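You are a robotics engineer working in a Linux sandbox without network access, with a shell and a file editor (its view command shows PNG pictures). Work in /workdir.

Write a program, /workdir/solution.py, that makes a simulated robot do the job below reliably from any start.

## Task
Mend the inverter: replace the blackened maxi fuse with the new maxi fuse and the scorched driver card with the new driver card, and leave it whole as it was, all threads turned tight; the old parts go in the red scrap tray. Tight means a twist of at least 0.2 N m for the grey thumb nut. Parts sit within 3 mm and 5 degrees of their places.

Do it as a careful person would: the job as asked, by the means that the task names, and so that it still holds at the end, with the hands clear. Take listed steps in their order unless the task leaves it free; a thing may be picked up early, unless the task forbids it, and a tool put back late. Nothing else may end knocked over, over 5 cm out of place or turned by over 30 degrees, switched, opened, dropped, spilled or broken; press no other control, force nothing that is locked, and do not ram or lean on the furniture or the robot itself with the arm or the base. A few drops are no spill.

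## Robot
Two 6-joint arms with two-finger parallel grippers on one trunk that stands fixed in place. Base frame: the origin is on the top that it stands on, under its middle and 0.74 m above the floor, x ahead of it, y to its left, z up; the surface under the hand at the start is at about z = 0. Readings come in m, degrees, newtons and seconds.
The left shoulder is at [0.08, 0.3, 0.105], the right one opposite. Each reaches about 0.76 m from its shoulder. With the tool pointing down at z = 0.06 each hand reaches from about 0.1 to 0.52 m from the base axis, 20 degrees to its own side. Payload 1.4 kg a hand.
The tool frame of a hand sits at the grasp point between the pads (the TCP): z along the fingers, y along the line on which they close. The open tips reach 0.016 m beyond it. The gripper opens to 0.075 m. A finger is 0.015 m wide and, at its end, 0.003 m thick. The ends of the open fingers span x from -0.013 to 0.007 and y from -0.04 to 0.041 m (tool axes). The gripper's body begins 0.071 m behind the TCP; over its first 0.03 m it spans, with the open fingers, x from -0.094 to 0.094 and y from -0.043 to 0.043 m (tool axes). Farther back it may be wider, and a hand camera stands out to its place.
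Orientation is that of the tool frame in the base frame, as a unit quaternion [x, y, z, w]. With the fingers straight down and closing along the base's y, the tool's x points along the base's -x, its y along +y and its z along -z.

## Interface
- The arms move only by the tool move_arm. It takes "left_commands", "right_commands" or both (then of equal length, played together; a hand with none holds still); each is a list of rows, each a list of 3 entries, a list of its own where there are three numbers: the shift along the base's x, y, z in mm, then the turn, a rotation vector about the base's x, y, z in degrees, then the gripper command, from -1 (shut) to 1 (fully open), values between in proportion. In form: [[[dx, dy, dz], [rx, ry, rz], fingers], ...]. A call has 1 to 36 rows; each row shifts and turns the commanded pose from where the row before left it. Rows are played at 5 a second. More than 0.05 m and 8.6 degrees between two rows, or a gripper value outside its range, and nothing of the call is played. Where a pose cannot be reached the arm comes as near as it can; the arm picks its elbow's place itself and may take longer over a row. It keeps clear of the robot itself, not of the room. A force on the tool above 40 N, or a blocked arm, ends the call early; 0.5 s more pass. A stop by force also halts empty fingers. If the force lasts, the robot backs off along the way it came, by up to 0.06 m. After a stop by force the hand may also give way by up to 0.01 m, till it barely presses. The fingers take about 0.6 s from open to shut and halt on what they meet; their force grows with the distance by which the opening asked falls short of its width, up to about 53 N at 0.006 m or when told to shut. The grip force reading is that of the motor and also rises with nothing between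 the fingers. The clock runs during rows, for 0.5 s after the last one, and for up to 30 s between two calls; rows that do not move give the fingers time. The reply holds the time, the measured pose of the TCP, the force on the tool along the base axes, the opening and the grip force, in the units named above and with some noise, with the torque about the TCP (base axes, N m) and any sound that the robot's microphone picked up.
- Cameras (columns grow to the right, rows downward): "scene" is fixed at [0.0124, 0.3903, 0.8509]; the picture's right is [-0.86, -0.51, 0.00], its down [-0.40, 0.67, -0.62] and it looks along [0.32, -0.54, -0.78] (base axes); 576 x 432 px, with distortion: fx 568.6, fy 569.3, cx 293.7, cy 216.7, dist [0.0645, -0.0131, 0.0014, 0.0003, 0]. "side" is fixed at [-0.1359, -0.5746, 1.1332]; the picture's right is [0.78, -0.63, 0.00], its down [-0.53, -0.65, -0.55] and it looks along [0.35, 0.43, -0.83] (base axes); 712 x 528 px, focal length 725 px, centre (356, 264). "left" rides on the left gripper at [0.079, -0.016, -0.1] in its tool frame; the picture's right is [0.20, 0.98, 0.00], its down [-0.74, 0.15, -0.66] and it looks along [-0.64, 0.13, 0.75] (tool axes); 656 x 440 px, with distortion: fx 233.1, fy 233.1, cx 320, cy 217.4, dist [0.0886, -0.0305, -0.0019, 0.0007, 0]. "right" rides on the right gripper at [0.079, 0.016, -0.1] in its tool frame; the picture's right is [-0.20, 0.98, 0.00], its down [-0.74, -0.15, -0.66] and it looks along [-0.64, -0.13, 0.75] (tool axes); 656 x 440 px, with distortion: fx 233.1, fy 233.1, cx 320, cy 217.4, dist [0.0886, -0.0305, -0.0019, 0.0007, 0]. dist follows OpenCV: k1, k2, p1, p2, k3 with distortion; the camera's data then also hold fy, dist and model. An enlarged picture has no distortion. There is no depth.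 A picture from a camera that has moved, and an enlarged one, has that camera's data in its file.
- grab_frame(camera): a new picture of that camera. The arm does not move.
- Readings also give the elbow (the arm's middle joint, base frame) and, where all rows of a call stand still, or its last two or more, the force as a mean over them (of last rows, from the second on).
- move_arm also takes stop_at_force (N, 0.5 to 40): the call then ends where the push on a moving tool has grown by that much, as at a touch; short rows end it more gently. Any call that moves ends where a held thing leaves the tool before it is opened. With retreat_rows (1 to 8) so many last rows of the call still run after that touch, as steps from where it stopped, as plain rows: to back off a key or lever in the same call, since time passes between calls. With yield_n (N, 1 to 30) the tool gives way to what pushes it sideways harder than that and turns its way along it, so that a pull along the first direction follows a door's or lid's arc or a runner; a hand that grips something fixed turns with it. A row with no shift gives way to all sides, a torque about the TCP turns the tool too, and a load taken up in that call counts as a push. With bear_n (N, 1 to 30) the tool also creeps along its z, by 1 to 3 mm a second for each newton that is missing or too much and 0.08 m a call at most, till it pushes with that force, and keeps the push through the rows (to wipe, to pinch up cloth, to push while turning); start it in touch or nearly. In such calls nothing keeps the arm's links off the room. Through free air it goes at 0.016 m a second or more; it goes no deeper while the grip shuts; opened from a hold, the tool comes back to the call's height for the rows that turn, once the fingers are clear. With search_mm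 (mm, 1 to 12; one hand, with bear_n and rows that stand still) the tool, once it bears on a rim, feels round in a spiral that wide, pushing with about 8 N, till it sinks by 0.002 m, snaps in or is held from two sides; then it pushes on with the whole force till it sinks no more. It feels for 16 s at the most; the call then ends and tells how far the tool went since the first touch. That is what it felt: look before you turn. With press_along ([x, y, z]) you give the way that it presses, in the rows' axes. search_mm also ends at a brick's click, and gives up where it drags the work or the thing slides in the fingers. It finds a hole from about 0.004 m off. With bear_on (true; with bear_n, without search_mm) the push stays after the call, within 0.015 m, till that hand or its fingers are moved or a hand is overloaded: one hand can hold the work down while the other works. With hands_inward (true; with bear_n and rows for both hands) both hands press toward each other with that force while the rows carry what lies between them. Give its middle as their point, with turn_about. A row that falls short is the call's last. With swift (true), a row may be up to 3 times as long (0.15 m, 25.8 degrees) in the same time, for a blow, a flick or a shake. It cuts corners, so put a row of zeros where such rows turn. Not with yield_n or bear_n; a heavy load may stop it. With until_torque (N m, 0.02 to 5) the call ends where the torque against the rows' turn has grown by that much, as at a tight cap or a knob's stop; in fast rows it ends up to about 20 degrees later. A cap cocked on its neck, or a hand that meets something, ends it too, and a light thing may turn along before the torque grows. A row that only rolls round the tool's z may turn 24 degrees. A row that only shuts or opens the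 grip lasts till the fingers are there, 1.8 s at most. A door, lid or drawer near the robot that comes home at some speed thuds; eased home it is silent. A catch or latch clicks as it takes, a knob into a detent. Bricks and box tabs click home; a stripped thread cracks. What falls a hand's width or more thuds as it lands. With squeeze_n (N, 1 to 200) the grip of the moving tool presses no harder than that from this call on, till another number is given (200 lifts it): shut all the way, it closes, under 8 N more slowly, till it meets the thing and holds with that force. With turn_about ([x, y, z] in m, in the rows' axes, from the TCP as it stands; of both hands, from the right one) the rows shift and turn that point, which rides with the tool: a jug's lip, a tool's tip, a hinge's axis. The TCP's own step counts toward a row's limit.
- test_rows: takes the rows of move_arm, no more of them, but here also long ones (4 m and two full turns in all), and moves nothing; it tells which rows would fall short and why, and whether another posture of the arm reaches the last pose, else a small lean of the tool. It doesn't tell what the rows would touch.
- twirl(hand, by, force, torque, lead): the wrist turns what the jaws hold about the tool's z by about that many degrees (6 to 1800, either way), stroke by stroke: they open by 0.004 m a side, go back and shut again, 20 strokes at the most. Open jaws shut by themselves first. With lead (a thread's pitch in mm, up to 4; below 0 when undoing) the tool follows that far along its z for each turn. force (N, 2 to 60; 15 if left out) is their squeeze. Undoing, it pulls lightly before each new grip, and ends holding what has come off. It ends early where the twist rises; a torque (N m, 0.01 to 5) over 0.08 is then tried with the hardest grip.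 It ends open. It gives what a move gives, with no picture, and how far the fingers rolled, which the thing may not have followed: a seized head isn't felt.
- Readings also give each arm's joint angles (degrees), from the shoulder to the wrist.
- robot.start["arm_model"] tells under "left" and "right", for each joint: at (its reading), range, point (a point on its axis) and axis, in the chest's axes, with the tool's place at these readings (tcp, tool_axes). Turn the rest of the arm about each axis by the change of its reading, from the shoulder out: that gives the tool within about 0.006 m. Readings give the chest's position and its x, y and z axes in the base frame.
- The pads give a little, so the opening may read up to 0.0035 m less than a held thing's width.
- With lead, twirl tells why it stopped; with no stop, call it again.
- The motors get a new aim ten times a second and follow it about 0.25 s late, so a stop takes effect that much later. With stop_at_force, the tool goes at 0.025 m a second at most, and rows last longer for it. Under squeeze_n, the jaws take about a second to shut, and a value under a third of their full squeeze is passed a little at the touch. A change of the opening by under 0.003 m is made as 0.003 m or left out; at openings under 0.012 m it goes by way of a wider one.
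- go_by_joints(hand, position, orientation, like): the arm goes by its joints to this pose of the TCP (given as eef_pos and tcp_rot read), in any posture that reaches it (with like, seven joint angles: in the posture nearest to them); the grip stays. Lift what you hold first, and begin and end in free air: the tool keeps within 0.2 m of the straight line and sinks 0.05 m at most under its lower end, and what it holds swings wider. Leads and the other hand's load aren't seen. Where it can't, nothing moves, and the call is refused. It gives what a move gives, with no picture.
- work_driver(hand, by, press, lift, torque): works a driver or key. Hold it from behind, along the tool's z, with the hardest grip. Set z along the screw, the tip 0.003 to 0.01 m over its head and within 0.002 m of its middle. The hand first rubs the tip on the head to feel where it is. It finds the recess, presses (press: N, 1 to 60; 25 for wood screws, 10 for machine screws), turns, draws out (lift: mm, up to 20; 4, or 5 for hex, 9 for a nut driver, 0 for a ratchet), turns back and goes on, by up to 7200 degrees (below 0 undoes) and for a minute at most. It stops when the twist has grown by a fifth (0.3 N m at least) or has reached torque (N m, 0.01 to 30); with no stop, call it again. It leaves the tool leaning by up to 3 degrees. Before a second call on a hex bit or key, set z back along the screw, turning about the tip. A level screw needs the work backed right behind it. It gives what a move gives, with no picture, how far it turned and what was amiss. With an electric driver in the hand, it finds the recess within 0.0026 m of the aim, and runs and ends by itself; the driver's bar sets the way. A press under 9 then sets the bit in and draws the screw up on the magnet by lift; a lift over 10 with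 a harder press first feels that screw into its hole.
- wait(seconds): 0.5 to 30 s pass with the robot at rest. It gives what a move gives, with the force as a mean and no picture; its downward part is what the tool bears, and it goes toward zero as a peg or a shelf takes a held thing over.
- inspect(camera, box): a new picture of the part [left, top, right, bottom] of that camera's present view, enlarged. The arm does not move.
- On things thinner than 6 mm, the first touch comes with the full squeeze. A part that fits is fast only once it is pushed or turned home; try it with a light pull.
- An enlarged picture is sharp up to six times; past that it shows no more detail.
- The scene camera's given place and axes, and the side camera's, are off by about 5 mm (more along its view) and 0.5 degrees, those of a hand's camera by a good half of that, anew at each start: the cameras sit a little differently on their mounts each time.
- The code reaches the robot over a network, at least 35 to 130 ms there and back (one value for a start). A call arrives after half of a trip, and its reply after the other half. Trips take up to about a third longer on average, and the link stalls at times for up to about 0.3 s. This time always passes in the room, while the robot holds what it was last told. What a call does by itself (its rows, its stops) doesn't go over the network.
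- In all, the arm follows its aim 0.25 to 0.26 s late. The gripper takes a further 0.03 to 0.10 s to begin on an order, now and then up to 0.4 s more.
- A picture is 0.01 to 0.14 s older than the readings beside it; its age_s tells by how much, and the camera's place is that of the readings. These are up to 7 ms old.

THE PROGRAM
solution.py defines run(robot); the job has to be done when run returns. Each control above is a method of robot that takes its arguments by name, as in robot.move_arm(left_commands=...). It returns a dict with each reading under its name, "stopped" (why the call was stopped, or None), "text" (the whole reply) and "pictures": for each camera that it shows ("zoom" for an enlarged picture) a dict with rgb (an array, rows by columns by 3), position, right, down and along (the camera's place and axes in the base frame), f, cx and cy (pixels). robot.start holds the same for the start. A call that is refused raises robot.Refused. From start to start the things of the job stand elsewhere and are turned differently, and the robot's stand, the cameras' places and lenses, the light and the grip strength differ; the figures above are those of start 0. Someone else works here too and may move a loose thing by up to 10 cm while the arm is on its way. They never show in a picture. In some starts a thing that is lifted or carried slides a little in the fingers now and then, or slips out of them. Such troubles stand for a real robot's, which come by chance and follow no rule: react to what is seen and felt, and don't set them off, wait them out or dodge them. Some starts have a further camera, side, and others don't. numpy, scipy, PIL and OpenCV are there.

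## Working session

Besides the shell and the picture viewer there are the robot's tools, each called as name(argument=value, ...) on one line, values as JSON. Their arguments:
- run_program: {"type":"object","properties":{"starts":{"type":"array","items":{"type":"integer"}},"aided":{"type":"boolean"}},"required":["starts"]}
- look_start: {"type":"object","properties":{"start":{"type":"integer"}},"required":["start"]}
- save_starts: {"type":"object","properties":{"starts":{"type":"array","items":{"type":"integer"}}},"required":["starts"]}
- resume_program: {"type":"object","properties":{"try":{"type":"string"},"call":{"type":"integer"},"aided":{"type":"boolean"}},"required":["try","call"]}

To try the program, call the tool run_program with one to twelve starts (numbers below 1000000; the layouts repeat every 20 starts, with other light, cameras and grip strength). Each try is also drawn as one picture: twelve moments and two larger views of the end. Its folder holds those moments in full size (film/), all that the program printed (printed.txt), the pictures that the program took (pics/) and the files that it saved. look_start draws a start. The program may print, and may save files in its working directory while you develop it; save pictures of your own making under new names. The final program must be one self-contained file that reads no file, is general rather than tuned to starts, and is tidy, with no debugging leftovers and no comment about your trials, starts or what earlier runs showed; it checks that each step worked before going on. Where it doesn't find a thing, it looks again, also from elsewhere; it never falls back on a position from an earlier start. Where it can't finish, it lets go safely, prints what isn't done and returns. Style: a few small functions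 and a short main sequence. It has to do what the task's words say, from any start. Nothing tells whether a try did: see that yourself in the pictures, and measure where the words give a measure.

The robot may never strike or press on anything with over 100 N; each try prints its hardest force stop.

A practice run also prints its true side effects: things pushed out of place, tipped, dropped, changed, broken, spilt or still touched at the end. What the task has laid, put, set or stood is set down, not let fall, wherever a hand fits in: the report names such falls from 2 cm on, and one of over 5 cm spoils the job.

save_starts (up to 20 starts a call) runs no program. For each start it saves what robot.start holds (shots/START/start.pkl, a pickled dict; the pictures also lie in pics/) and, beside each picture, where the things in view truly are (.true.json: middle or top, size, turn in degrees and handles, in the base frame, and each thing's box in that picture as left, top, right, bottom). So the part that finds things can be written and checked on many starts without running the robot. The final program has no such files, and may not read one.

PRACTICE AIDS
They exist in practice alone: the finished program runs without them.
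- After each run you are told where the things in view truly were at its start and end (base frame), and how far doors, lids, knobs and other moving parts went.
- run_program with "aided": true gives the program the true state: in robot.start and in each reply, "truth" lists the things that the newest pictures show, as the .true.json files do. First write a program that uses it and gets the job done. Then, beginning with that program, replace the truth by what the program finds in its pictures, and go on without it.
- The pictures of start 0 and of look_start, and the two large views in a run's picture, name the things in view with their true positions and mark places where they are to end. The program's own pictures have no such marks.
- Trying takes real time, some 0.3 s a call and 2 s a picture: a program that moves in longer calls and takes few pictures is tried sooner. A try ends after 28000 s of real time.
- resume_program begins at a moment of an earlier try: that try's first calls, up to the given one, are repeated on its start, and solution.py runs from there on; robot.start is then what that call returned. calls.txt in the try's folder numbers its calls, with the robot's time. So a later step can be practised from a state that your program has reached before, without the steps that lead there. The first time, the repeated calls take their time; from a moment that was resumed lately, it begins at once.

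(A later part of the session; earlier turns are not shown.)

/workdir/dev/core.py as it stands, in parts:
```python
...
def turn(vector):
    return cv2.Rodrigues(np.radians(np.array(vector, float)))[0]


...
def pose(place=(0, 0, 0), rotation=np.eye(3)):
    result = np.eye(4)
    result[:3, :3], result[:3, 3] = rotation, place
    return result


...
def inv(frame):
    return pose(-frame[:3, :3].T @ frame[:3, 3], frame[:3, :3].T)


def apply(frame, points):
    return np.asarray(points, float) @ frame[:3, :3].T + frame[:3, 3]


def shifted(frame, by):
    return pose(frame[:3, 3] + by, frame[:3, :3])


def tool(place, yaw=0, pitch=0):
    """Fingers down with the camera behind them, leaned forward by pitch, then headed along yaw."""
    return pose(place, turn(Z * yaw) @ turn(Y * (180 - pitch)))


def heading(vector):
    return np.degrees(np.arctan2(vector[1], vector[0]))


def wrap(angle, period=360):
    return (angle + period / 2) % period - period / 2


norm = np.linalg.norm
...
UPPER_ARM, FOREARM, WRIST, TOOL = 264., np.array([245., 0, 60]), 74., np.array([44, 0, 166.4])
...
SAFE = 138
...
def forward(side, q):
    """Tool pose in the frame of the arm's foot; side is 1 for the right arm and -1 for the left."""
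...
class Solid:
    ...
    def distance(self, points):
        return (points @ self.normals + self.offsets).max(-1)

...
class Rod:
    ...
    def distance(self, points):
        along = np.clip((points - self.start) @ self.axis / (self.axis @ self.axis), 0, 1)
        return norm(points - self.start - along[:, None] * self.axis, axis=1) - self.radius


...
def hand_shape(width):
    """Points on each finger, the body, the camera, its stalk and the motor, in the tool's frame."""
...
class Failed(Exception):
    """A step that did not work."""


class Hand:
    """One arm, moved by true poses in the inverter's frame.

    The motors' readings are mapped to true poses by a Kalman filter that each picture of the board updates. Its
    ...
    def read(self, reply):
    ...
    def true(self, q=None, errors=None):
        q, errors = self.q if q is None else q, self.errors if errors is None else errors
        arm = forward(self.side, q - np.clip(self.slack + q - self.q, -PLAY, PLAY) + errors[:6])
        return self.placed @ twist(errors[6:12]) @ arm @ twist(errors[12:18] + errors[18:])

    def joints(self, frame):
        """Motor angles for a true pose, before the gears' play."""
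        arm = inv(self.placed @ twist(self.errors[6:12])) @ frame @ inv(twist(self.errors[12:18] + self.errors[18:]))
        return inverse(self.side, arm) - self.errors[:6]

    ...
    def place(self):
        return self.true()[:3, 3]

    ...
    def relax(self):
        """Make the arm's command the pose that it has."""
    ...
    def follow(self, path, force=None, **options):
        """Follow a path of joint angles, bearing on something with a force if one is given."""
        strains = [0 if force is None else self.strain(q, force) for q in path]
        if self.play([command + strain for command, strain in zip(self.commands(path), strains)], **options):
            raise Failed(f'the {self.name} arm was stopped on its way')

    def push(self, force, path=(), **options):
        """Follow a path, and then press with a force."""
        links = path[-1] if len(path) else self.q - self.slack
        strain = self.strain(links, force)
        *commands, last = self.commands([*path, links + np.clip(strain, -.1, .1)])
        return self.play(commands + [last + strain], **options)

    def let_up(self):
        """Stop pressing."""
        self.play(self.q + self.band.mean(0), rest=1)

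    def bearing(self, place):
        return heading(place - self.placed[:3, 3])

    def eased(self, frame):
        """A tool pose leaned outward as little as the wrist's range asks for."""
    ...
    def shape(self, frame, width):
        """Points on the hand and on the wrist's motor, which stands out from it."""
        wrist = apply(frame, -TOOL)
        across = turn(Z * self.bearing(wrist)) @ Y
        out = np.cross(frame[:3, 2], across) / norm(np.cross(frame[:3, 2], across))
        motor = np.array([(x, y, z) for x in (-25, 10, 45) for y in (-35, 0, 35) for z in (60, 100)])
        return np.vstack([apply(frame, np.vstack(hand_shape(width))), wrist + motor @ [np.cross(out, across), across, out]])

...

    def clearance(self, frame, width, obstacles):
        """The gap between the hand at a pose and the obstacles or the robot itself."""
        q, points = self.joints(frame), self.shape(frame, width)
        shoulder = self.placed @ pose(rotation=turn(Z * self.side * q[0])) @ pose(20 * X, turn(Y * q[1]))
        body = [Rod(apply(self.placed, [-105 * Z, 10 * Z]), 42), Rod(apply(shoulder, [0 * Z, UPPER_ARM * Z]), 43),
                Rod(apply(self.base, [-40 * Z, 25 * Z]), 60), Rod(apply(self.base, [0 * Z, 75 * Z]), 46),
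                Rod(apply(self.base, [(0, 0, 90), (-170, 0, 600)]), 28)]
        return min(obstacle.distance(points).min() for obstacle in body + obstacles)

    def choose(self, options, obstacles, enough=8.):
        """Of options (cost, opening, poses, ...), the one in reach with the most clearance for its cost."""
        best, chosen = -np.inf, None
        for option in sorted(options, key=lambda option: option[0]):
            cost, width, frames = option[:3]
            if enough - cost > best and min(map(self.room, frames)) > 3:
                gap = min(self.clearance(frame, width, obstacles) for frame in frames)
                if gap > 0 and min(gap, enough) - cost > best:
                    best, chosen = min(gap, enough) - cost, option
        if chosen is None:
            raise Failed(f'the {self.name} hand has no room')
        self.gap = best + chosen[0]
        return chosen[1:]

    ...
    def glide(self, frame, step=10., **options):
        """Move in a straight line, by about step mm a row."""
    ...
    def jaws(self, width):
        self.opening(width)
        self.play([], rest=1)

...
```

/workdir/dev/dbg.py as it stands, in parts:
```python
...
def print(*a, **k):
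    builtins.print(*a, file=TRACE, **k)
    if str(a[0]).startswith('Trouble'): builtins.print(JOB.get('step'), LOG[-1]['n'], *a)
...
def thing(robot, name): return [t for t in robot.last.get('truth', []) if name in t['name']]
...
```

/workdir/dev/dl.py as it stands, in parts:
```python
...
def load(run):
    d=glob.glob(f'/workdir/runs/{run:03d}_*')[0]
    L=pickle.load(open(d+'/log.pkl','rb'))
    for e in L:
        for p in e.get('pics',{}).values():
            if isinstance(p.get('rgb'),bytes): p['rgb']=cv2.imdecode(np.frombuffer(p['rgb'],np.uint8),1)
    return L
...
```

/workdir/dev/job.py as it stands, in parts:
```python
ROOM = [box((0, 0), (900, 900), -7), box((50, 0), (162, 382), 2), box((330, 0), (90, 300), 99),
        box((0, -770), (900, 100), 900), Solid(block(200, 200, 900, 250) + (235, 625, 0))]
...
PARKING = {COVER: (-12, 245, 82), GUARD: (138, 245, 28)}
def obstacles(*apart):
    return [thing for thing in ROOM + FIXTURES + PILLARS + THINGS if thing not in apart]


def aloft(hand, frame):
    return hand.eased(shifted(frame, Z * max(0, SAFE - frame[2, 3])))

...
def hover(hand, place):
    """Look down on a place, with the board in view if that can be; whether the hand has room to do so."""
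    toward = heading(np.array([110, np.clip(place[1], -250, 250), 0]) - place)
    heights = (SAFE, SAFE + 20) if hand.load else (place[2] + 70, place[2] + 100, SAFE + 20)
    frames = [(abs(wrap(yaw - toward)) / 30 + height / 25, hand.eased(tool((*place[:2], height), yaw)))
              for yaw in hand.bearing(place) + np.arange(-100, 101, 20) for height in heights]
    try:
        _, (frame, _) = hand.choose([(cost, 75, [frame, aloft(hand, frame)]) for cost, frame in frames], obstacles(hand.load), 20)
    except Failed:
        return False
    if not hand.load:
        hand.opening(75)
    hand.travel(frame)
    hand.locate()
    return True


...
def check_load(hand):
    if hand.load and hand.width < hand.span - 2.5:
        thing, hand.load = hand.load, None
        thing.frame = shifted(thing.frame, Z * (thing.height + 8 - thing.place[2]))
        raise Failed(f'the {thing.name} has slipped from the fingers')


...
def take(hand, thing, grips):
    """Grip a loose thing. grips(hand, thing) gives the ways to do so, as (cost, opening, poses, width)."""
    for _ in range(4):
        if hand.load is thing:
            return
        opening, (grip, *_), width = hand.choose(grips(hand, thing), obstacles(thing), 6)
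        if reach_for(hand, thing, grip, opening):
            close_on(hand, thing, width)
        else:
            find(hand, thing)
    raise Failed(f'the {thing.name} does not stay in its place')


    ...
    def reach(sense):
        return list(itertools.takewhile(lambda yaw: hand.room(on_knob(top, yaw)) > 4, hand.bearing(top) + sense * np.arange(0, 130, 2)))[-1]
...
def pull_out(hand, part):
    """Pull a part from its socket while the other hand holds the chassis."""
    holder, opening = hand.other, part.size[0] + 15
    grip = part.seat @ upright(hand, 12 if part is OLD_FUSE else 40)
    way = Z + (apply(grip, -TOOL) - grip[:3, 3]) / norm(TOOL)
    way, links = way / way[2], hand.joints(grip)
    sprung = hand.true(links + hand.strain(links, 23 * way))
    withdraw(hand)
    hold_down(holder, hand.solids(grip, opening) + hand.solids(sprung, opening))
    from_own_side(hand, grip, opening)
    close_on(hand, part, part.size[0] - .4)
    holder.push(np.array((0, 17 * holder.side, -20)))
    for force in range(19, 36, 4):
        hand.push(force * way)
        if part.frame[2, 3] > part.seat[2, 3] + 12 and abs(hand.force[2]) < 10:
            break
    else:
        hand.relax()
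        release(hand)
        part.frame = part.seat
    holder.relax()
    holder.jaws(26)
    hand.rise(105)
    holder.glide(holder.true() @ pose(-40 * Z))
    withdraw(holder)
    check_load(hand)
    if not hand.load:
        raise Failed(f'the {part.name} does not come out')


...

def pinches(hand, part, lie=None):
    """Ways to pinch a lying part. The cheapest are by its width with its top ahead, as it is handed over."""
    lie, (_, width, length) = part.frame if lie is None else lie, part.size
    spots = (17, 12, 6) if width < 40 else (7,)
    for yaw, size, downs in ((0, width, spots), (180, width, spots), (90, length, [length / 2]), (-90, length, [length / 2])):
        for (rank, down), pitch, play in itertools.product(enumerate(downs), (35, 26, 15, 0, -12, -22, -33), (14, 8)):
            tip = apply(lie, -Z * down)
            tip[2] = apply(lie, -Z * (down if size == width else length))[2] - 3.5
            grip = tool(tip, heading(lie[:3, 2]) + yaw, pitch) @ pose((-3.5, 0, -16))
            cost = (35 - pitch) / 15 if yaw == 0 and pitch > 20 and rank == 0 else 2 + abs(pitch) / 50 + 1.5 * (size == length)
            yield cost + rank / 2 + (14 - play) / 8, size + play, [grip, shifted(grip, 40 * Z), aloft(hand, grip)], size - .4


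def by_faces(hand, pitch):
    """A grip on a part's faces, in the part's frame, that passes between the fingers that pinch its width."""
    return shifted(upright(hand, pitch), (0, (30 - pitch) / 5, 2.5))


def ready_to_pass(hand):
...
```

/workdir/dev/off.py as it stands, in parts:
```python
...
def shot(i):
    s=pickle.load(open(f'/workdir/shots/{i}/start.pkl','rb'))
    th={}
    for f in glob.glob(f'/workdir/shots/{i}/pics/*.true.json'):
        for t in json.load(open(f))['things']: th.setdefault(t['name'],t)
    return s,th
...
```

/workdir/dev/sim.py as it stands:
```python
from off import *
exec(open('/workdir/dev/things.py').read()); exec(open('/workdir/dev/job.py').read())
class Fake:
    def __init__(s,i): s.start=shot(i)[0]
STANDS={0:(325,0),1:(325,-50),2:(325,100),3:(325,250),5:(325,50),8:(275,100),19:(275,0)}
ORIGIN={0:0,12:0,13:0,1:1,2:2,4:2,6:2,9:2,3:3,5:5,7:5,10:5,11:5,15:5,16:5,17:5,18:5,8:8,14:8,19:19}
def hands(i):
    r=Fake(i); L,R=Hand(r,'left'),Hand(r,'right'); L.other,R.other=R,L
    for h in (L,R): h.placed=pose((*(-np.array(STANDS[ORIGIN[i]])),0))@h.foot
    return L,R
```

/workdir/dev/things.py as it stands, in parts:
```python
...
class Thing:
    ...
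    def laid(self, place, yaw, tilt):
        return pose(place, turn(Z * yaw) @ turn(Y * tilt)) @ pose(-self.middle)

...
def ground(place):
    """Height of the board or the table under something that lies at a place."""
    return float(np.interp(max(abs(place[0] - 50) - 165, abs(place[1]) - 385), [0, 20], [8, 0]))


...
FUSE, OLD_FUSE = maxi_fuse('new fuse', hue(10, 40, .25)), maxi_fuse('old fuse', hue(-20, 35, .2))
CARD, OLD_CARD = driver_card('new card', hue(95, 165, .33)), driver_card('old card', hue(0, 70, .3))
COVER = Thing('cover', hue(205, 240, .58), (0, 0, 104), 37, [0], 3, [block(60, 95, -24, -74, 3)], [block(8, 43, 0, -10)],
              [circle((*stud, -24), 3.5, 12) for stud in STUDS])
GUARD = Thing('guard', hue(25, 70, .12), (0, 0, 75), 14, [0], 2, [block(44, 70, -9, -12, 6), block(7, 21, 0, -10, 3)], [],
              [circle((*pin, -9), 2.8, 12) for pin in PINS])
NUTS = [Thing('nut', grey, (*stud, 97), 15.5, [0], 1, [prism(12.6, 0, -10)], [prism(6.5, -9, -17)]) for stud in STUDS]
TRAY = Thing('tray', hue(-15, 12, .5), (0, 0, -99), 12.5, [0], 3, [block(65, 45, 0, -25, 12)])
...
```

```bash
cd /workdir; export PYTHONPATH=$PYTHONPATH:/workdir/dev; cat > /tmp/a.py <<'E'
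from sim import *
import re
out=pickle.load(open('runs/024_start19/guard.pkl','rb'))
l,r=hands(19); r.placed=r.foot
rows=[]
for path,text in out:
    m=re.search(r'\(row (\d+): ([^;]*);',text)
    first=int(m.group(1))-2 if m else 34
    why=m.group(2)[:22] if m else 'ok'
    if first<1: continue
    def parts(frame):
        q,pts=r.joints(frame),r.shape(frame,75)
        sh=r.placed@pose(rotation=turn(Z*q[0]))@pose(20*X,turn(Y*q[1]))
        body=[Rod(apply(r.placed,[-105*Z,10*Z]),42),Rod(apply(sh,[0*Z,UPPER_ARM*Z]),43),Rod(apply(r.base,[-40*Z,25*Z]),60),Rod(apply(r.base,[0*Z,75*Z]),46),Rod(apply(r.base,[(0,0,90),(-170,0,600)]),28)]
        d=[b.distance(pts) for b in body]; k=int(np.argmin([x.min() for x in d])); p=apply(inv(frame),pts[d[k].argmin()])
        return [round(x.min()) for x in d],k,p.round().astype(int).tolist(),q.round().astype(int).tolist()
    f=path[first-1]; d,k,p,q=parts(f)
    rows.append(('body' in why,k,min(d),d,p,q,round(f[2,3]),why))
for b in (True,False):
    for k in range(5):
        rr=sorted([x for x in rows if x[0]==b and x[1]==k],key=lambda x:x[2])
        print(b,k,[x[2] for x in rr])
for x in sorted([x for x in rows if x[0]],key=lambda x:(x[1],-x[2]))[:200]:
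    if x[2]>14: print(x[1:7])
E
python3 /tmp/a.py | head -70
```

```text
True 0 []
True 1 []
True 2 []
True 3 []
True 4 []
False 0 []
False 1 [-37, -33, -33, -28, -28, -27, -25, -24, -21, -19, -18, -17, -17, -16, -15, -15, -14, -13, -11, -11, -4, -4, -3, -3, -2, -1, -1, 0, 0, 0, 0, 0, 1, 2, 2, 2, 2, 3, 3, 4, 4, 4, 4, 4, 5, 5, 5, 5, 5, 5, 5, 6, 6, 6, 6, 7, 7, 7, 7, 8, 8, 8, 9, 9, 9, 9, 9, 10, 10, 10, 10, 10, 12, 12, 12, 12, 12, 12, 13, 13, 13, 14, 14, 14, 15, 15, 15, 16, 16, 16, 16, 17, 17, 18, 18, 20, 21, 22, 24, 24, 24, 26, 26, 27, 27, 27, 31, 31, 32, 36, 39, 46, 48, 51, 62, 62, 87]
False 2 [-15, -10, -9, -6, -6, -4, -4, -4, -3, -2, -2, -2, 2, 2]
False 3 [-32, -22, -17, -14, -14, -12, -8, -7, -6, -6, -5, -4, -4, -3, -2, 2, 30]
False 4 [-22, -20, -17, -15, -13, -12, -12, -11, -10, -9, -9, -8, -8, -8, -8, -8, -7, -7, -7, -7, -6, -6, -5, -5, -4, -4, -1, 0, 1, 24, 25, 29, 38]
```

```bash
cd /workdir; export PYTHONPATH=$PYTHONPATH:/workdir/dev; sed -i "s/'body' in why/'meet' in why/; s/if x\[2\]>14/if x[2]>8 or x[2]<-20/" /tmp/a.py; python3 /tmp/a.py | head -70
```

```text
True 0 []
True 1 [-37, -33, -33, -28, -28, -27, -25, -24, -21, -19, -18, -17, -17, -15, -15, -14, -11, -11, -4, -3, -3, -2, 0, 0, 0, 0, 0, 1, 2, 2, 2, 2, 3, 4, 4, 4, 4, 5, 5, 5, 5, 6, 6, 6, 6, 7, 7, 7, 7, 8, 8, 9, 9, 9, 9, 10, 10, 10, 10, 12, 12, 12, 12, 12, 12, 13, 14, 14, 14, 15, 16, 16, 16, 16, 17, 17, 21, 26, 27, 27, 36]
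True 2 [-15, -10, -9, -6, -6, -4, -4, -4, -3, -2, -2, -2, 2, 2]
True 3 [-22, -17, -14, -14, -12, -8, -7, -6, -6, -5, -4, -4, -3, -2, 2, 30]
True 4 [-20, -17, -15, -13, -12, -12, -10, -9, -9, -8, -8, -8, -8, -8, -7, -7, -7, -7, -6, -6, -5, -5, -4, -4, -1, 1, 25]
False 0 []
False 1 [-16, -13, -4, -1, -1, 3, 4, 5, 5, 5, 8, 9, 10, 13, 13, 15, 15, 18, 18, 20, 22, 24, 24, 24, 26, 27, 31, 31, 32, 39, 46, 48, 51, 62, 62, 87]
False 2 []
False 3 [-32]
False 4 [-22, -11, 0, 24, 29, 38]
(1, 36, [56, 36, 57, 38, 47], [-6, 58, -63], [86, -25, 140, 64, 80, -82], 50)
(1, 27, [41, 27, 79, 85, 83], [7, -43, -88], [80, -34, 152, 50, 113, 62], 20)
(1, 27, [48, 27, 65, 47, 51], [7, 58, -63], [77, -30, 143, 60, 66, -73], 50)
(1, 26, [46, 26, 115, 105, 116], [-6, 58, -63], [46, -24, 142, 69, 57, -102], 50)
(1, 21, [41, 21, 109, 99, 112], [7, 58, -63], [57, -33, 144, 59, 76, -53], 50)
(1, 17, [38, 17, 97, 99, 116], [7, 57, -49], [67, -16, 139, 67, 98, -39], 50)
(1, 17, [30, 17, 286, 286, 302], [7, -58, -63], [-56, -12, 148, 58, 72, 51], 20)
(1, 16, [28, 16, 98, 98, 114], [7, -58, -63], [46, -34, 151, 56, 113, 74], 20)
(1, 16, [30, 16, 178, 174, 189], [7, -58, -63], [-1, -21, 149, 58, 81, 61], 20)
(1, 16, [26, 16, 99, 106, 125], [66, -30, -126], [66, -34, 154, 36, 110, 38], 20)
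(1, 16, [35, 16, 145, 142, 146], [7, -58, -63], [24, -15, 140, 67, 77, 47], 50)
(1, 15, [30, 15, 114, 115, 132], [7, -59, -63], [51, -31, 150, 54, 99, 53], 20)
(1, 14, [28, 14, 100, 111, 133], [98, 30, -94], [57, -6, 140, 60, 98, -29], 20)
(1, 14, [35, 14, 274, 276, 291], [7, 58, -63], [-25, -33, 144, 63, 67, -75], 50)
(1, 14, [30, 14, 178, 177, 193], [7, -58, -63], [-1, -24, 148, 57, 88, 62], 20)
(1, 13, [34, 13, 147, 144, 158], [7, -58, -63], [24, -31, 143, 65, 103, 76], 50)
(1, 12, [31, 12, 165, 158, 165], [7, -57, -49], [16, -14, 140, 67, 77, 43], 50)
(1, 12, [24, 12, 158, 150, 163], [7, -59, -63], [11, -13, 148, 59, 74, 49], 20)
(1, 12, [25, 12, 94, 100, 119], [-18, -58, -63], [51, -28, 150, 64, 122, 101], 20)
(1, 12, [28, 12, 121, 120, 136], [7, -58, -63], [27, -29, 149, 57, 96, 64], 20)
(1, 12, [31, 12, 126, 125, 141], [7, -58, -63], [40, -34, 146, 64, 122, 82], 50)
(1, 12, [29, 12, 159, 161, 177], [-18, 58, -63], [28, -30, 149, 62, 68, -94], 20)
(1, 10, [29, 10, 105, 98, 111], [-18, -58, -63], [46, -31, 143, 70, 105, 96], 50)
(1, 10, [22, 10, 264, 270, 286], [7, 58, -63], [-26, -36, 152, 56, 69, -69], 20)
(1, 10, [29, 10, 122, 121, 137], [-18, 58, -63], [59, -31, 144, 67, 88, -77], 50)
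(1, 10, [20, 10, 157, 167, 186], [66, -30, -126], [24, -39, 157, 36, 114, 39], 20)
(1, 9, [24, 9, 177, 174, 189], [7, -58, -63], [8, -39, 147, 60, 106, 51], 50)
(1, 9, [26, 9, 156, 133, 93], [7, 40, 16], [90, -36, 125, 87, 88, -29], 140)
(1, 9, [26, 9, 233, 243, 261], [7, 57, -49], [13, -11, 139, 70, 102, -32], 50)
(1, 9, [30, 9, 113, 112, 124], [7, -58, -63], [47, -36, 146, 61, 110, 64], 50)
(1, -21, [-9, -21, 176, 180, 196], [66, -30, -94], [2, -36, 152, 55, 95, 29], 20)
(1, -24, [-20, -24, 154, 156, 172], [66, -30, -94], [46, -44, 149, 55, 100, 25], 50)
(1, -25, [-16, -25, 108, 113, 131], [66, -30, -94], [62, -31, 150, 54, 93, 24], 20)
(1, -27, [-8, -27, 153, 155, 171], [98, -30, -126], [46, -39, 149, 41, 100, 18], 50)
(1, -28, [-9, -28, 51, 59, 80], [98, -30, -94], [72, -11, 141, 58, 88, 10], 20)
(1, -28, [-17, -28, 97, 92, 107], [98, -30, -94], [71, -34, 145, 64, 92, 18], 50)
(1, -33, [-18, -33, 225, 224, 239], [98, -30, -94], [-7, -28, 142, 59, 92, 13], 50)
(1, -33, [-17, -33, 91, 96, 114], [98, -30, -94], [64, -20, 145, 53, 91, 15], 20)
(1, -37, [12, -37, 247, 242, 252], [98, -30, -94], [-20, -14, 139, 71, 87, 10], 50)
(3, 30, [56, 36, 45, 30, 44], [-95, -57, -49], [88, -21, 139, 62, 88, -62], 50)
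(3, -22, [105, 85, -13, -22, 0], [98, 30, -126], [81, -3, 133, 62, 120, 112], 20)
(4, 25, [69, 53, 35, 39, 25], [-29, 107, -158], [92, -21, 145, 50, 114, 75], 20)
```

```bash
cd /workdir; export PYTHONPATH=$PYTHONPATH:/workdir/dev; python3 - <<'E'
s=open('dev/core.py').read()
a=s.index("    def clearance("); b=s.index("    def choose(")
s=s[:a]+'''    def clearance(self, frame, width, obstacles):
        """The gap between the hand at a pose and the obstacles or the robot itself, which keeps its distance unasked."""
        q, points = self.joints(frame), self.shape(frame, width)
        shoulder = pose(rotation=turn(Z * self.side * q[0])) @ pose(20 * X, turn(Y * q[1]))
        arm = Rod(np.array([-105 * Z, 10 * Z]), 45), Rod(apply(shoulder, [0 * Z, UPPER_ARM * Z]), 57)
        trunk = [Rod(apply(self.base, [-40 * Z, 25 * Z]), 60), Rod(apply(self.base, [0 * Z, 75 * Z]), 46),
                 Rod(apply(self.base, [(0, 0, 90), (-170, 0, 600)]), 28)]
        own = apply(forward(self.side, q), np.vstack(hand_shape(75)))
        return min(*(link.distance(own).min() for link in arm), *(obstacle.distance(points).min() for obstacle in trunk + obstacles))

'''+s[b:]
open('dev/core.py','w').write(s)
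E
cat > /tmp/a.py <<'E'
from sim import *
COVER.frame=pose(PARKING[COVER]); GUARD.frame=pose(PARKING[GUARD])
for n,y in zip(NUTS,(84,56,-56,-84)): n.frame=pose((118,y,25))
for i in range(20):
    l,r=hands(i); th=shot(i)[1]; O=np.array([*STANDS[ORIGIN[i]],0])
    t=th['red scrap tray']; TRAY.frame=pose(np.r_[(np.array(t['centre'])*1000-O)[:2],33],turn(Z*t['yaw']))
    fr={}
    for part,name in ((FUSE,'new maxi fuse'),(CARD,'new driver card')):
        if name not in th: continue
        t=th[name]; fr[part]=(np.array(t['centre'])*1000-O,t['yaw'],t['tilt'])
    out=[]
    for part in fr:
        c,yaw,tilt=fr[part]
        res=[]
        for flip in (90,-90):
            FUSE.frame=FUSE.seat
            if part is FUSE and CARD in fr: CARD.frame=CARD.laid(fr[CARD][0],fr[CARD][1]+90,-80)
            part.frame=part.laid(c,yaw+flip+180*0,part.tilts[0])
            for h in (r,l):
                opts=[o for o in pinches(h,part) if part is FUSE or o[3]>45]
                try:
                    ch=h.choose(opts,obstacles(part),6); cost=[o[0] for o in opts if o[2] is ch[1]][0]; res.append(f'{h.name[0]}{cost:.1f}/{h.gap:.0f}'); break
                except Failed: pass
            else: res.append('NONE')
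        out.append(f'{part.name[4:]} {(c+O).round().astype(int)[:2]} {res}')
    print(i,*out)
E
python3 /tmp/a.py
```

```text
0 fuse [ 237 -144] ['r2.2/6', 'r0.0/5'] card [ 181 -296] ['NONE', 'NONE']
1 fuse [ 290 -186] ['r0.6/4', 'r2.7/5'] card [ 261 -348] ['NONE', 'r2.0/6']
2 fuse [232 -64] ['r4.5/5', 'r0.0/5'] card [ 258 -218] ['r0.6/6', 'r0.0/6']
3 fuse [140 119] ['r2.0/6', 'r0.6/6'] card [116 -50] ['r2.0/6', 'r0.0/6']
4 fuse [ 151 -108] ['r0.0/6', 'r2.0/6'] card [ 128 -208] ['NONE', 'NONE']
5 fuse [123 -98] ['r0.6/6', 'r2.0/6'] card [ 234 -247] ['r0.0/6', 'r2.0/6']
6 fuse [ 206 -112] ['r2.0/6', 'r0.6/5'] card [ 288 -212] ['r0.8/6', 'r0.0/6']
7 fuse [118 -82] ['r0.0/6', 'r2.0/6'] card [ 315 -181] ['r2.3/6', 'r0.0/4']
8 fuse [153 -56] ['r2.0/4', 'r2.0/4'] card [  18 -137] ['r2.0/6', 'r0.0/6']
9 fuse [ 76 -30] ['r3.9/6', 'r3.9/6'] card [ 211 -163] ['r0.0/6', 'r2.0/6']
10 fuse [ 287 -137] ['r3.8/6', 'r3.8/6'] card [ 190 -225] ['r2.2/3', 'r3.2/5']
11 fuse [ 292 -115] ['r3.5/6', 'r3.5/6'] card [ 232 -176] ['r2.0/6', 'r0.0/6']
12 fuse [ 219 -121] ['r0.0/5', 'r0.0/5'] card [ 282 -303] ['r0.6/6', 'r2.8/4']
13 fuse [ 141 -161] ['r2.2/6', 'r2.2/6'] card [ 199 -272] ['NONE', 'NONE']
14 fuse [168 -57] ['r0.6/6', 'r2.0/6'] card [ 263 -146] ['r2.5/6', 'r3.0/5']
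15 fuse [ 185 -150] ['r0.0/6', 'r2.2/6'] card [ 225 -198] ['r0.0/6', 'r2.0/6']
16 fuse [ 233 -125] ['r2.5/6', 'r0.0/5'] card [ 261 -286] ['r0.6/6', 'r0.0/6']
17 fuse [ 162 -167] ['r2.2/6', 'r2.2/6'] card [ 235 -260] ['r2.0/6', 'r0.0/6']
18 fuse [ 194 -133] ['r3.0/6', 'r0.0/6'] card [ 229 -237] ['r0.8/3', 'r2.0/6']
19 fuse [  64 -123] ['r3.5/6', 'r3.5/6'] card [ 160 -229] ['l2.5/6', 'r2.0/1']
```

```bash
cd /workdir; export PYTHONPATH=$PYTHONPATH:/workdir/dev; python3 - <<'E'
s=open('dev/job.py').read()
a=s.index("def pinches("); b=s.index("def by_faces")
s=s[:a]+'''def pinches(hand, part, lie=None):
    """Ways to pinch a lying part, by its width or else by a fuse's length or a card's bar.

    The cheapest leave its top ahead and free, as it is handed over.
    """
    lie, (_, width, length) = part.frame if lie is None else lie, part.size
    if width < 40:
        along, across = [(width, down, 0, -3.5) for down in (17, 12, 6)], [(length, length / 2, aside, -3.5) for aside in (0, 7, -7)]
    else:
        along, across = [(width, 7, 0, -3.5)], [(9, 4.5, aside, 1.5) for aside in (0, 16, -16)]
    for yaw, spots in ((0, along), (180, along), (90, across), (-90, across)):
        for (rank, (size, down, aside, rise)), pitch, play in itertools.product(enumerate(spots), (35, 26, 15, 0, -12, -22, -33), (14, 8)):
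            grip = tool(apply(lie, (0, aside, -down)) + rise * Z, heading(lie[:3, 2]) + yaw, pitch) @ pose((-3.5, 0, -16))
            cost = (35 - pitch) / 15 if yaw == rank == 0 and pitch > 20 else 2 + abs(pitch) / 50 + 1.5 * (spots is across)
            yield cost + rank / 2 + (14 - play) / 8, size + play, [grip, shifted(grip, 30 * Z), aloft(hand, grip)], size - .4


'''+s[b:]
open('dev/job.py','w').write(s)
E
sed -i 's/ if part is FUSE or o\[3\]>45//' /tmp/a.py; python3 /tmp/a.py | sed 's/fuse.*card/card/' | grep -E "^(0|1|4|10|13|19|12|18) "
python3 - <<'E'
from sim import *
for i in (0,1,4,10,13,19): print(i,shot(i)[1]['new driver card'])
E
```

```text
0 card [ 181 -296] ['r3.5/6', 'NONE']
1 card [ 261 -348] ['r3.5/6', 'r2.0/6']
4 card [ 128 -208] ['r4.9/0', 'l3.8/6']
10 card [ 190 -225] ['r3.5/6', 'r3.5/6']
12 card [ 282 -303] ['r0.6/6', 'r3.5/6']
13 card [ 199 -272] ['r3.7/6', 'r3.5/6']
18 card [ 229 -237] ['r0.8/3', 'r2.0/6']
19 card [ 160 -229] ['l2.5/6', 'r2.0/0']
0 {'name': 'new driver card', 'centre': [0.181, -0.296, 0.007], 'size': [0.05, 0.012, 0.04], 'yaw': 58.0, 'tilt': 78, 'foot_top_z': [-0.006, 0.02], 'box': [390, 414, 416, 449]}
1 {'name': 'new driver card', 'centre': [0.261, -0.348, 0.012], 'size': [0.05, 0.012, 0.04], 'yaw': -106.0, 'tilt': 80, 'foot_top_z': [0.003, 0.021], 'box': [330, 227, 350, 247]}
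4 {'name': 'new driver card', 'centre': [0.128, -0.208, 0.004], 'size': [0.05, 0.012, 0.04], 'yaw': 93.0, 'tilt': 80, 'foot_top_z': [-0.005, 0.013], 'box': [339, 148, 367, 173]}
10 {'name': 'new driver card', 'centre': [0.19, -0.225, 0.008], 'size': [0.05, 0.012, 0.04], 'yaw': 127.0, 'tilt': 78, 'foot_top_z': [-0.007, 0.023], 'box': [295, 149, 324, 172]}
13 {'name': 'new driver card', 'centre': [0.199, -0.272, 0.008], 'size': [0.05, 0.012, 0.04], 'yaw': -100.0, 'tilt': 96, 'foot_top_z': [0.0, 0.016], 'box': [324, 180, 352, 202]}
19 {'name': 'new driver card', 'centre': [0.16, -0.229, 0.012], 'size': [0.05, 0.012, 0.04], 'yaw': -122.0, 'tilt': 94, 'foot_top_z': [0.0, 0.024], 'box': [419, 378, 453, 417]}
```

```bash
cd /workdir; export PYTHONPATH=$PYTHONPATH:/workdir/dev; python3 - <<'E'
s=open('dev/job.py').read()
a=s.index("def pinches("); b=s.index("def by_faces")
s=s[:a]+'''def pinches(hand, part, lie=None):
    """Ways to pinch a lying part by its width. The cheapest leave its top ahead and free, as it is handed over."""
    lie, width = part.frame if lie is None else lie, part.size[1]
    spots = (17, 12, 6) if width < 40 else (7,)
    for yaw, (rank, down), pitch, play in itertools.product((0, 180), enumerate(spots), (35, 26, 15, 0, -12, -22), (14, 9)):
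        grip = tool(apply(lie, -Z * down) - 3.5 * Z, heading(lie[:3, 2]) + yaw, pitch) @ pose((-3.5, 0, -16))
        cost = (35 - pitch) / 15 if yaw == rank == 0 and pitch > 20 else 2 + abs(pitch) / 50
        yield cost + rank / 2 + (14 - play) / 8, width + play, [grip, shifted(grip, 30 * Z), aloft(hand, grip)], width - .4


def drag(hand, part):
    """Slide a part into the open with the shut fingertips on its back, and find it there."""
    start, others, options = part.place, obstacles(part, *ROOM[:2]), []
    outward = turn(Z * hand.bearing(start)) @ Y

    def space(place):
        return min(thing.distance(place[None])[0] for thing in others)

    ends = [start + length * turn(Z * way) @ X for length in (50, 80, 115) for way in range(0, 360, 15)]
    ends = [end + Z * (ground(end) - ground(start)) for end in ends
            if ground(end) <= ground(start) and all(space(start + (end - start) * t) > min(space(start), 32) for t in (.2, .5, .8))]
    for end in sorted(ends, key=lambda end: norm(apply(inv(hand.base), end) - (210, -140, 0)) - 4 * min(space(end), 50))[:3]:
        for turned, lean in itertools.product(range(-90, 91, 30), (0, 12, 24, -20)):
            touch = pose(start, turn(outward * lean)) @ tool(0 * Z, hand.bearing(start) + turned) @ pose((-3.5, 0, -16))
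            options.append((len(options) / 100 + abs(lean) / 12, 0, [touch, shifted(touch, end - start), shifted(touch, 30 * Z)]))
    _, (touch, goal, _) = hand.choose(options, others, 6)
    if reach_for(hand, part, shifted(touch, 3 * Z), 0):
        hand.push(-6 * Z)
        way, touch = goal[:3, 3] - touch[:3, 3], hand.true()
        hand.follow([hand.joints(shifted(touch, way * t)) for t in np.linspace(.1, 1, 12)], -6 * Z)
        part.frame = shifted(part.frame, hand.place - touch[:3, 3])
        hand.let_up()
    find(hand, part)


'''+s[b:]
s=s.replace('''    for _ in range(4):
        take(hand, part, pinches)
        hand.glide(shifted(hand.true(), 30 * Z), 6)
        check_load(hand)''','''    for _ in range(5):
        try:
            take(hand, part, pinches)
        except NoRoom:
            drag(hand, part)
            continue
        hand.glide(shifted(hand.true(), 30 * Z), 6)
        check_load(hand)''')
s=s.replace('''    frames = [(abs(wrap(yaw - toward)) / 30 + height / 25, hand.eased(tool((*place[:2], height), yaw)))
              for yaw in hand.bearing(place) + np.arange(-100, 101, 20) for height in heights]''','''    outward = turn(Z * hand.bearing(place)) @ X
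    frames = [(abs(wrap(yaw - toward)) / 30 + height / 25 + out / 10, hand.eased(tool((*(place + out * outward)[:2], height), yaw)))
              for yaw in hand.bearing(place) + np.arange(-100, 101, 20) for height in heights for out in (0, 50)]''')
s=s.replace("    except Failed:\n        return False\n    if not hand.load:","    except NoRoom:\n        return False\n    if not hand.load:")
s=s.replace('''    hand.relax()
    if not hand.load:
        hand.jaws(max(hand.width + 12, 26))
    hand.rise(SAFE)''','''    hand.relax()
    if not hand.load and hand.squeeze > 5:
        hand.jaws(hand.width + 14)
    hand.rise(SAFE)''')
open('dev/job.py','w').write(s)
s=open('dev/core.py').read()
s=s.replace('''    """A step that did not work."""
''','''    """A step that did not work."""


class NoRoom(Failed):
    """None of the poses for a step is free and in reach."""
''').replace("raise Failed(f'the {self.name} hand has no room')","raise NoRoom(f'the {self.name} hand has no room')")
open('dev/core.py','w').write(s)
s=open('/tmp/a.py').read()
s=s.replace("for h in (r,l):","for h in (r,):").replace("else: res.append('NONE')","""else:
                got=[]
                def reach_for(h,p,g,o): got.append(g); return False
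                def find(*a): pass
                import sim; sim.reach_for=reach_for; sim.find=find; ch=[]
                old=r.choose
                def choose(*a): x=old(*a); ch.append(x); return x
                r.choose=choose
                try: drag(r,part); res.append(f'drag {(ch[0][1][1]-ch[0][1][0])[:3,3].round()} z{ch[0][1][0][:3,2].round(1)} gap {r.gap:.0f}')
                except Failed: res.append('NONE')
                r.choose=old""")
open('/tmp/a.py','w').write(s)
E
time python3 /tmp/a.py | grep -E "drag|NONE"
```

```text
0 fuse [ 237 -144] ['r2.2/6', 'r0.0/5'] card [ 181 -296] ['drag [  0. 115.   0.] z[-0.2 -0.  -1. ] gap 6', 'drag [  0. 115.   0.] z[-0.2 -0.  -1. ] gap 6']
1 fuse [ 290 -186] ['r0.6/4', 'r2.7/5'] card [ 261 -348] ['drag [-50.   0.   0.] z[-0. -0. -1.] gap 6', 'r2.0/6']
4 fuse [ 151 -108] ['r0.0/6', 'r2.0/6'] card [ 128 -208] ['drag [57. 57.  0.] z[-0.1 -0.2 -1. ] gap 5', 'drag [57. 57.  0.] z[-0.1 -0.2 -1. ] gap 5']
9 fuse [ 76 -30] ['drag [100. -58.   0.] z[ 0.  0. -1.] gap 5', 'drag [100. -58.   0.] z[ 0.  0. -1.] gap 5'] card [ 211 -163] ['r0.0/6', 'r2.0/6']
10 fuse [ 287 -137] ['drag [25. 43.  0.] z[ 0.  0. -1.] gap 6', 'r0.6/1'] card [ 190 -225] ['r2.2/3', 'r3.1/5']
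11 fuse [ 292 -115] ['drag [ 21. -77.   0.] z[ 0. -0. -1.] gap 6', 'drag [ 21. -77.   0.] z[ 0. -0. -1.] gap 6'] card [ 232 -176] ['r2.0/6', 'r0.0/6']
13 fuse [ 141 -161] ['r2.2/6', 'r2.2/6'] card [ 199 -272] ['drag [  0. 115.   0.] z[ 0. -0. -1.] gap 6', 'drag [  0. 115.   0.] z[ 0. -0. -1.] gap 6']
19 fuse [  64 -123] ['drag [69. 40.  0.] z[ 0.  0. -1.] gap 6', 'drag [69. 40.  0.] z[ 0.  0. -1.] gap 6'] card [ 160 -229] ['drag [-21.  77.  -8.] z[-0.2 -0.1 -1. ] gap 6', 'r2.0/0']
real	0m15.576s
user	0m15.585s
sys	0m0.184s
```

```bash
cd /workdir && ls && cat mk.sh && wc -l dev/*.py && cat dev/r.py
```

```text
dev
mk.sh
mont.py
pics
runs
shots
solution.py
start0
#!/bin/bash
# usage: mk.sh files... -> solution.py
cd /workdir; : > solution.py
for f in "$@"; do sed '/^if __name__==/,$d' $f >> solution.py; done
    43 dev/base0.py
   699 dev/core.py
   644 dev/core_old.py
   112 dev/dbg.py
    25 dev/dl.py
    25 dev/e1.py
    29 dev/e10.py
    19 dev/e11.py
    19 dev/e12.py
    19 dev/e13.py
    40 dev/e14.py
    23 dev/e2.py
    15 dev/e3.py
    22 dev/e4.py
    18 dev/e5.py
    15 dev/e6.py
    26 dev/e7.py
    12 dev/e8.py
    17 dev/e9.py
   689 dev/job.py
    77 dev/job0.py
    57 dev/job1.py
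    61 dev/kin.py
    18 dev/kin0.py
    99 dev/new.py
    30 dev/off.py
   103 dev/parts.py
     1 dev/r.py
    24 dev/r2.py
    10 dev/seen.py
    10 dev/sim.py
   165 dev/things.py
    78 dev/vis0.py
  3244 total
def run(robot): develop(robot, 14)
```

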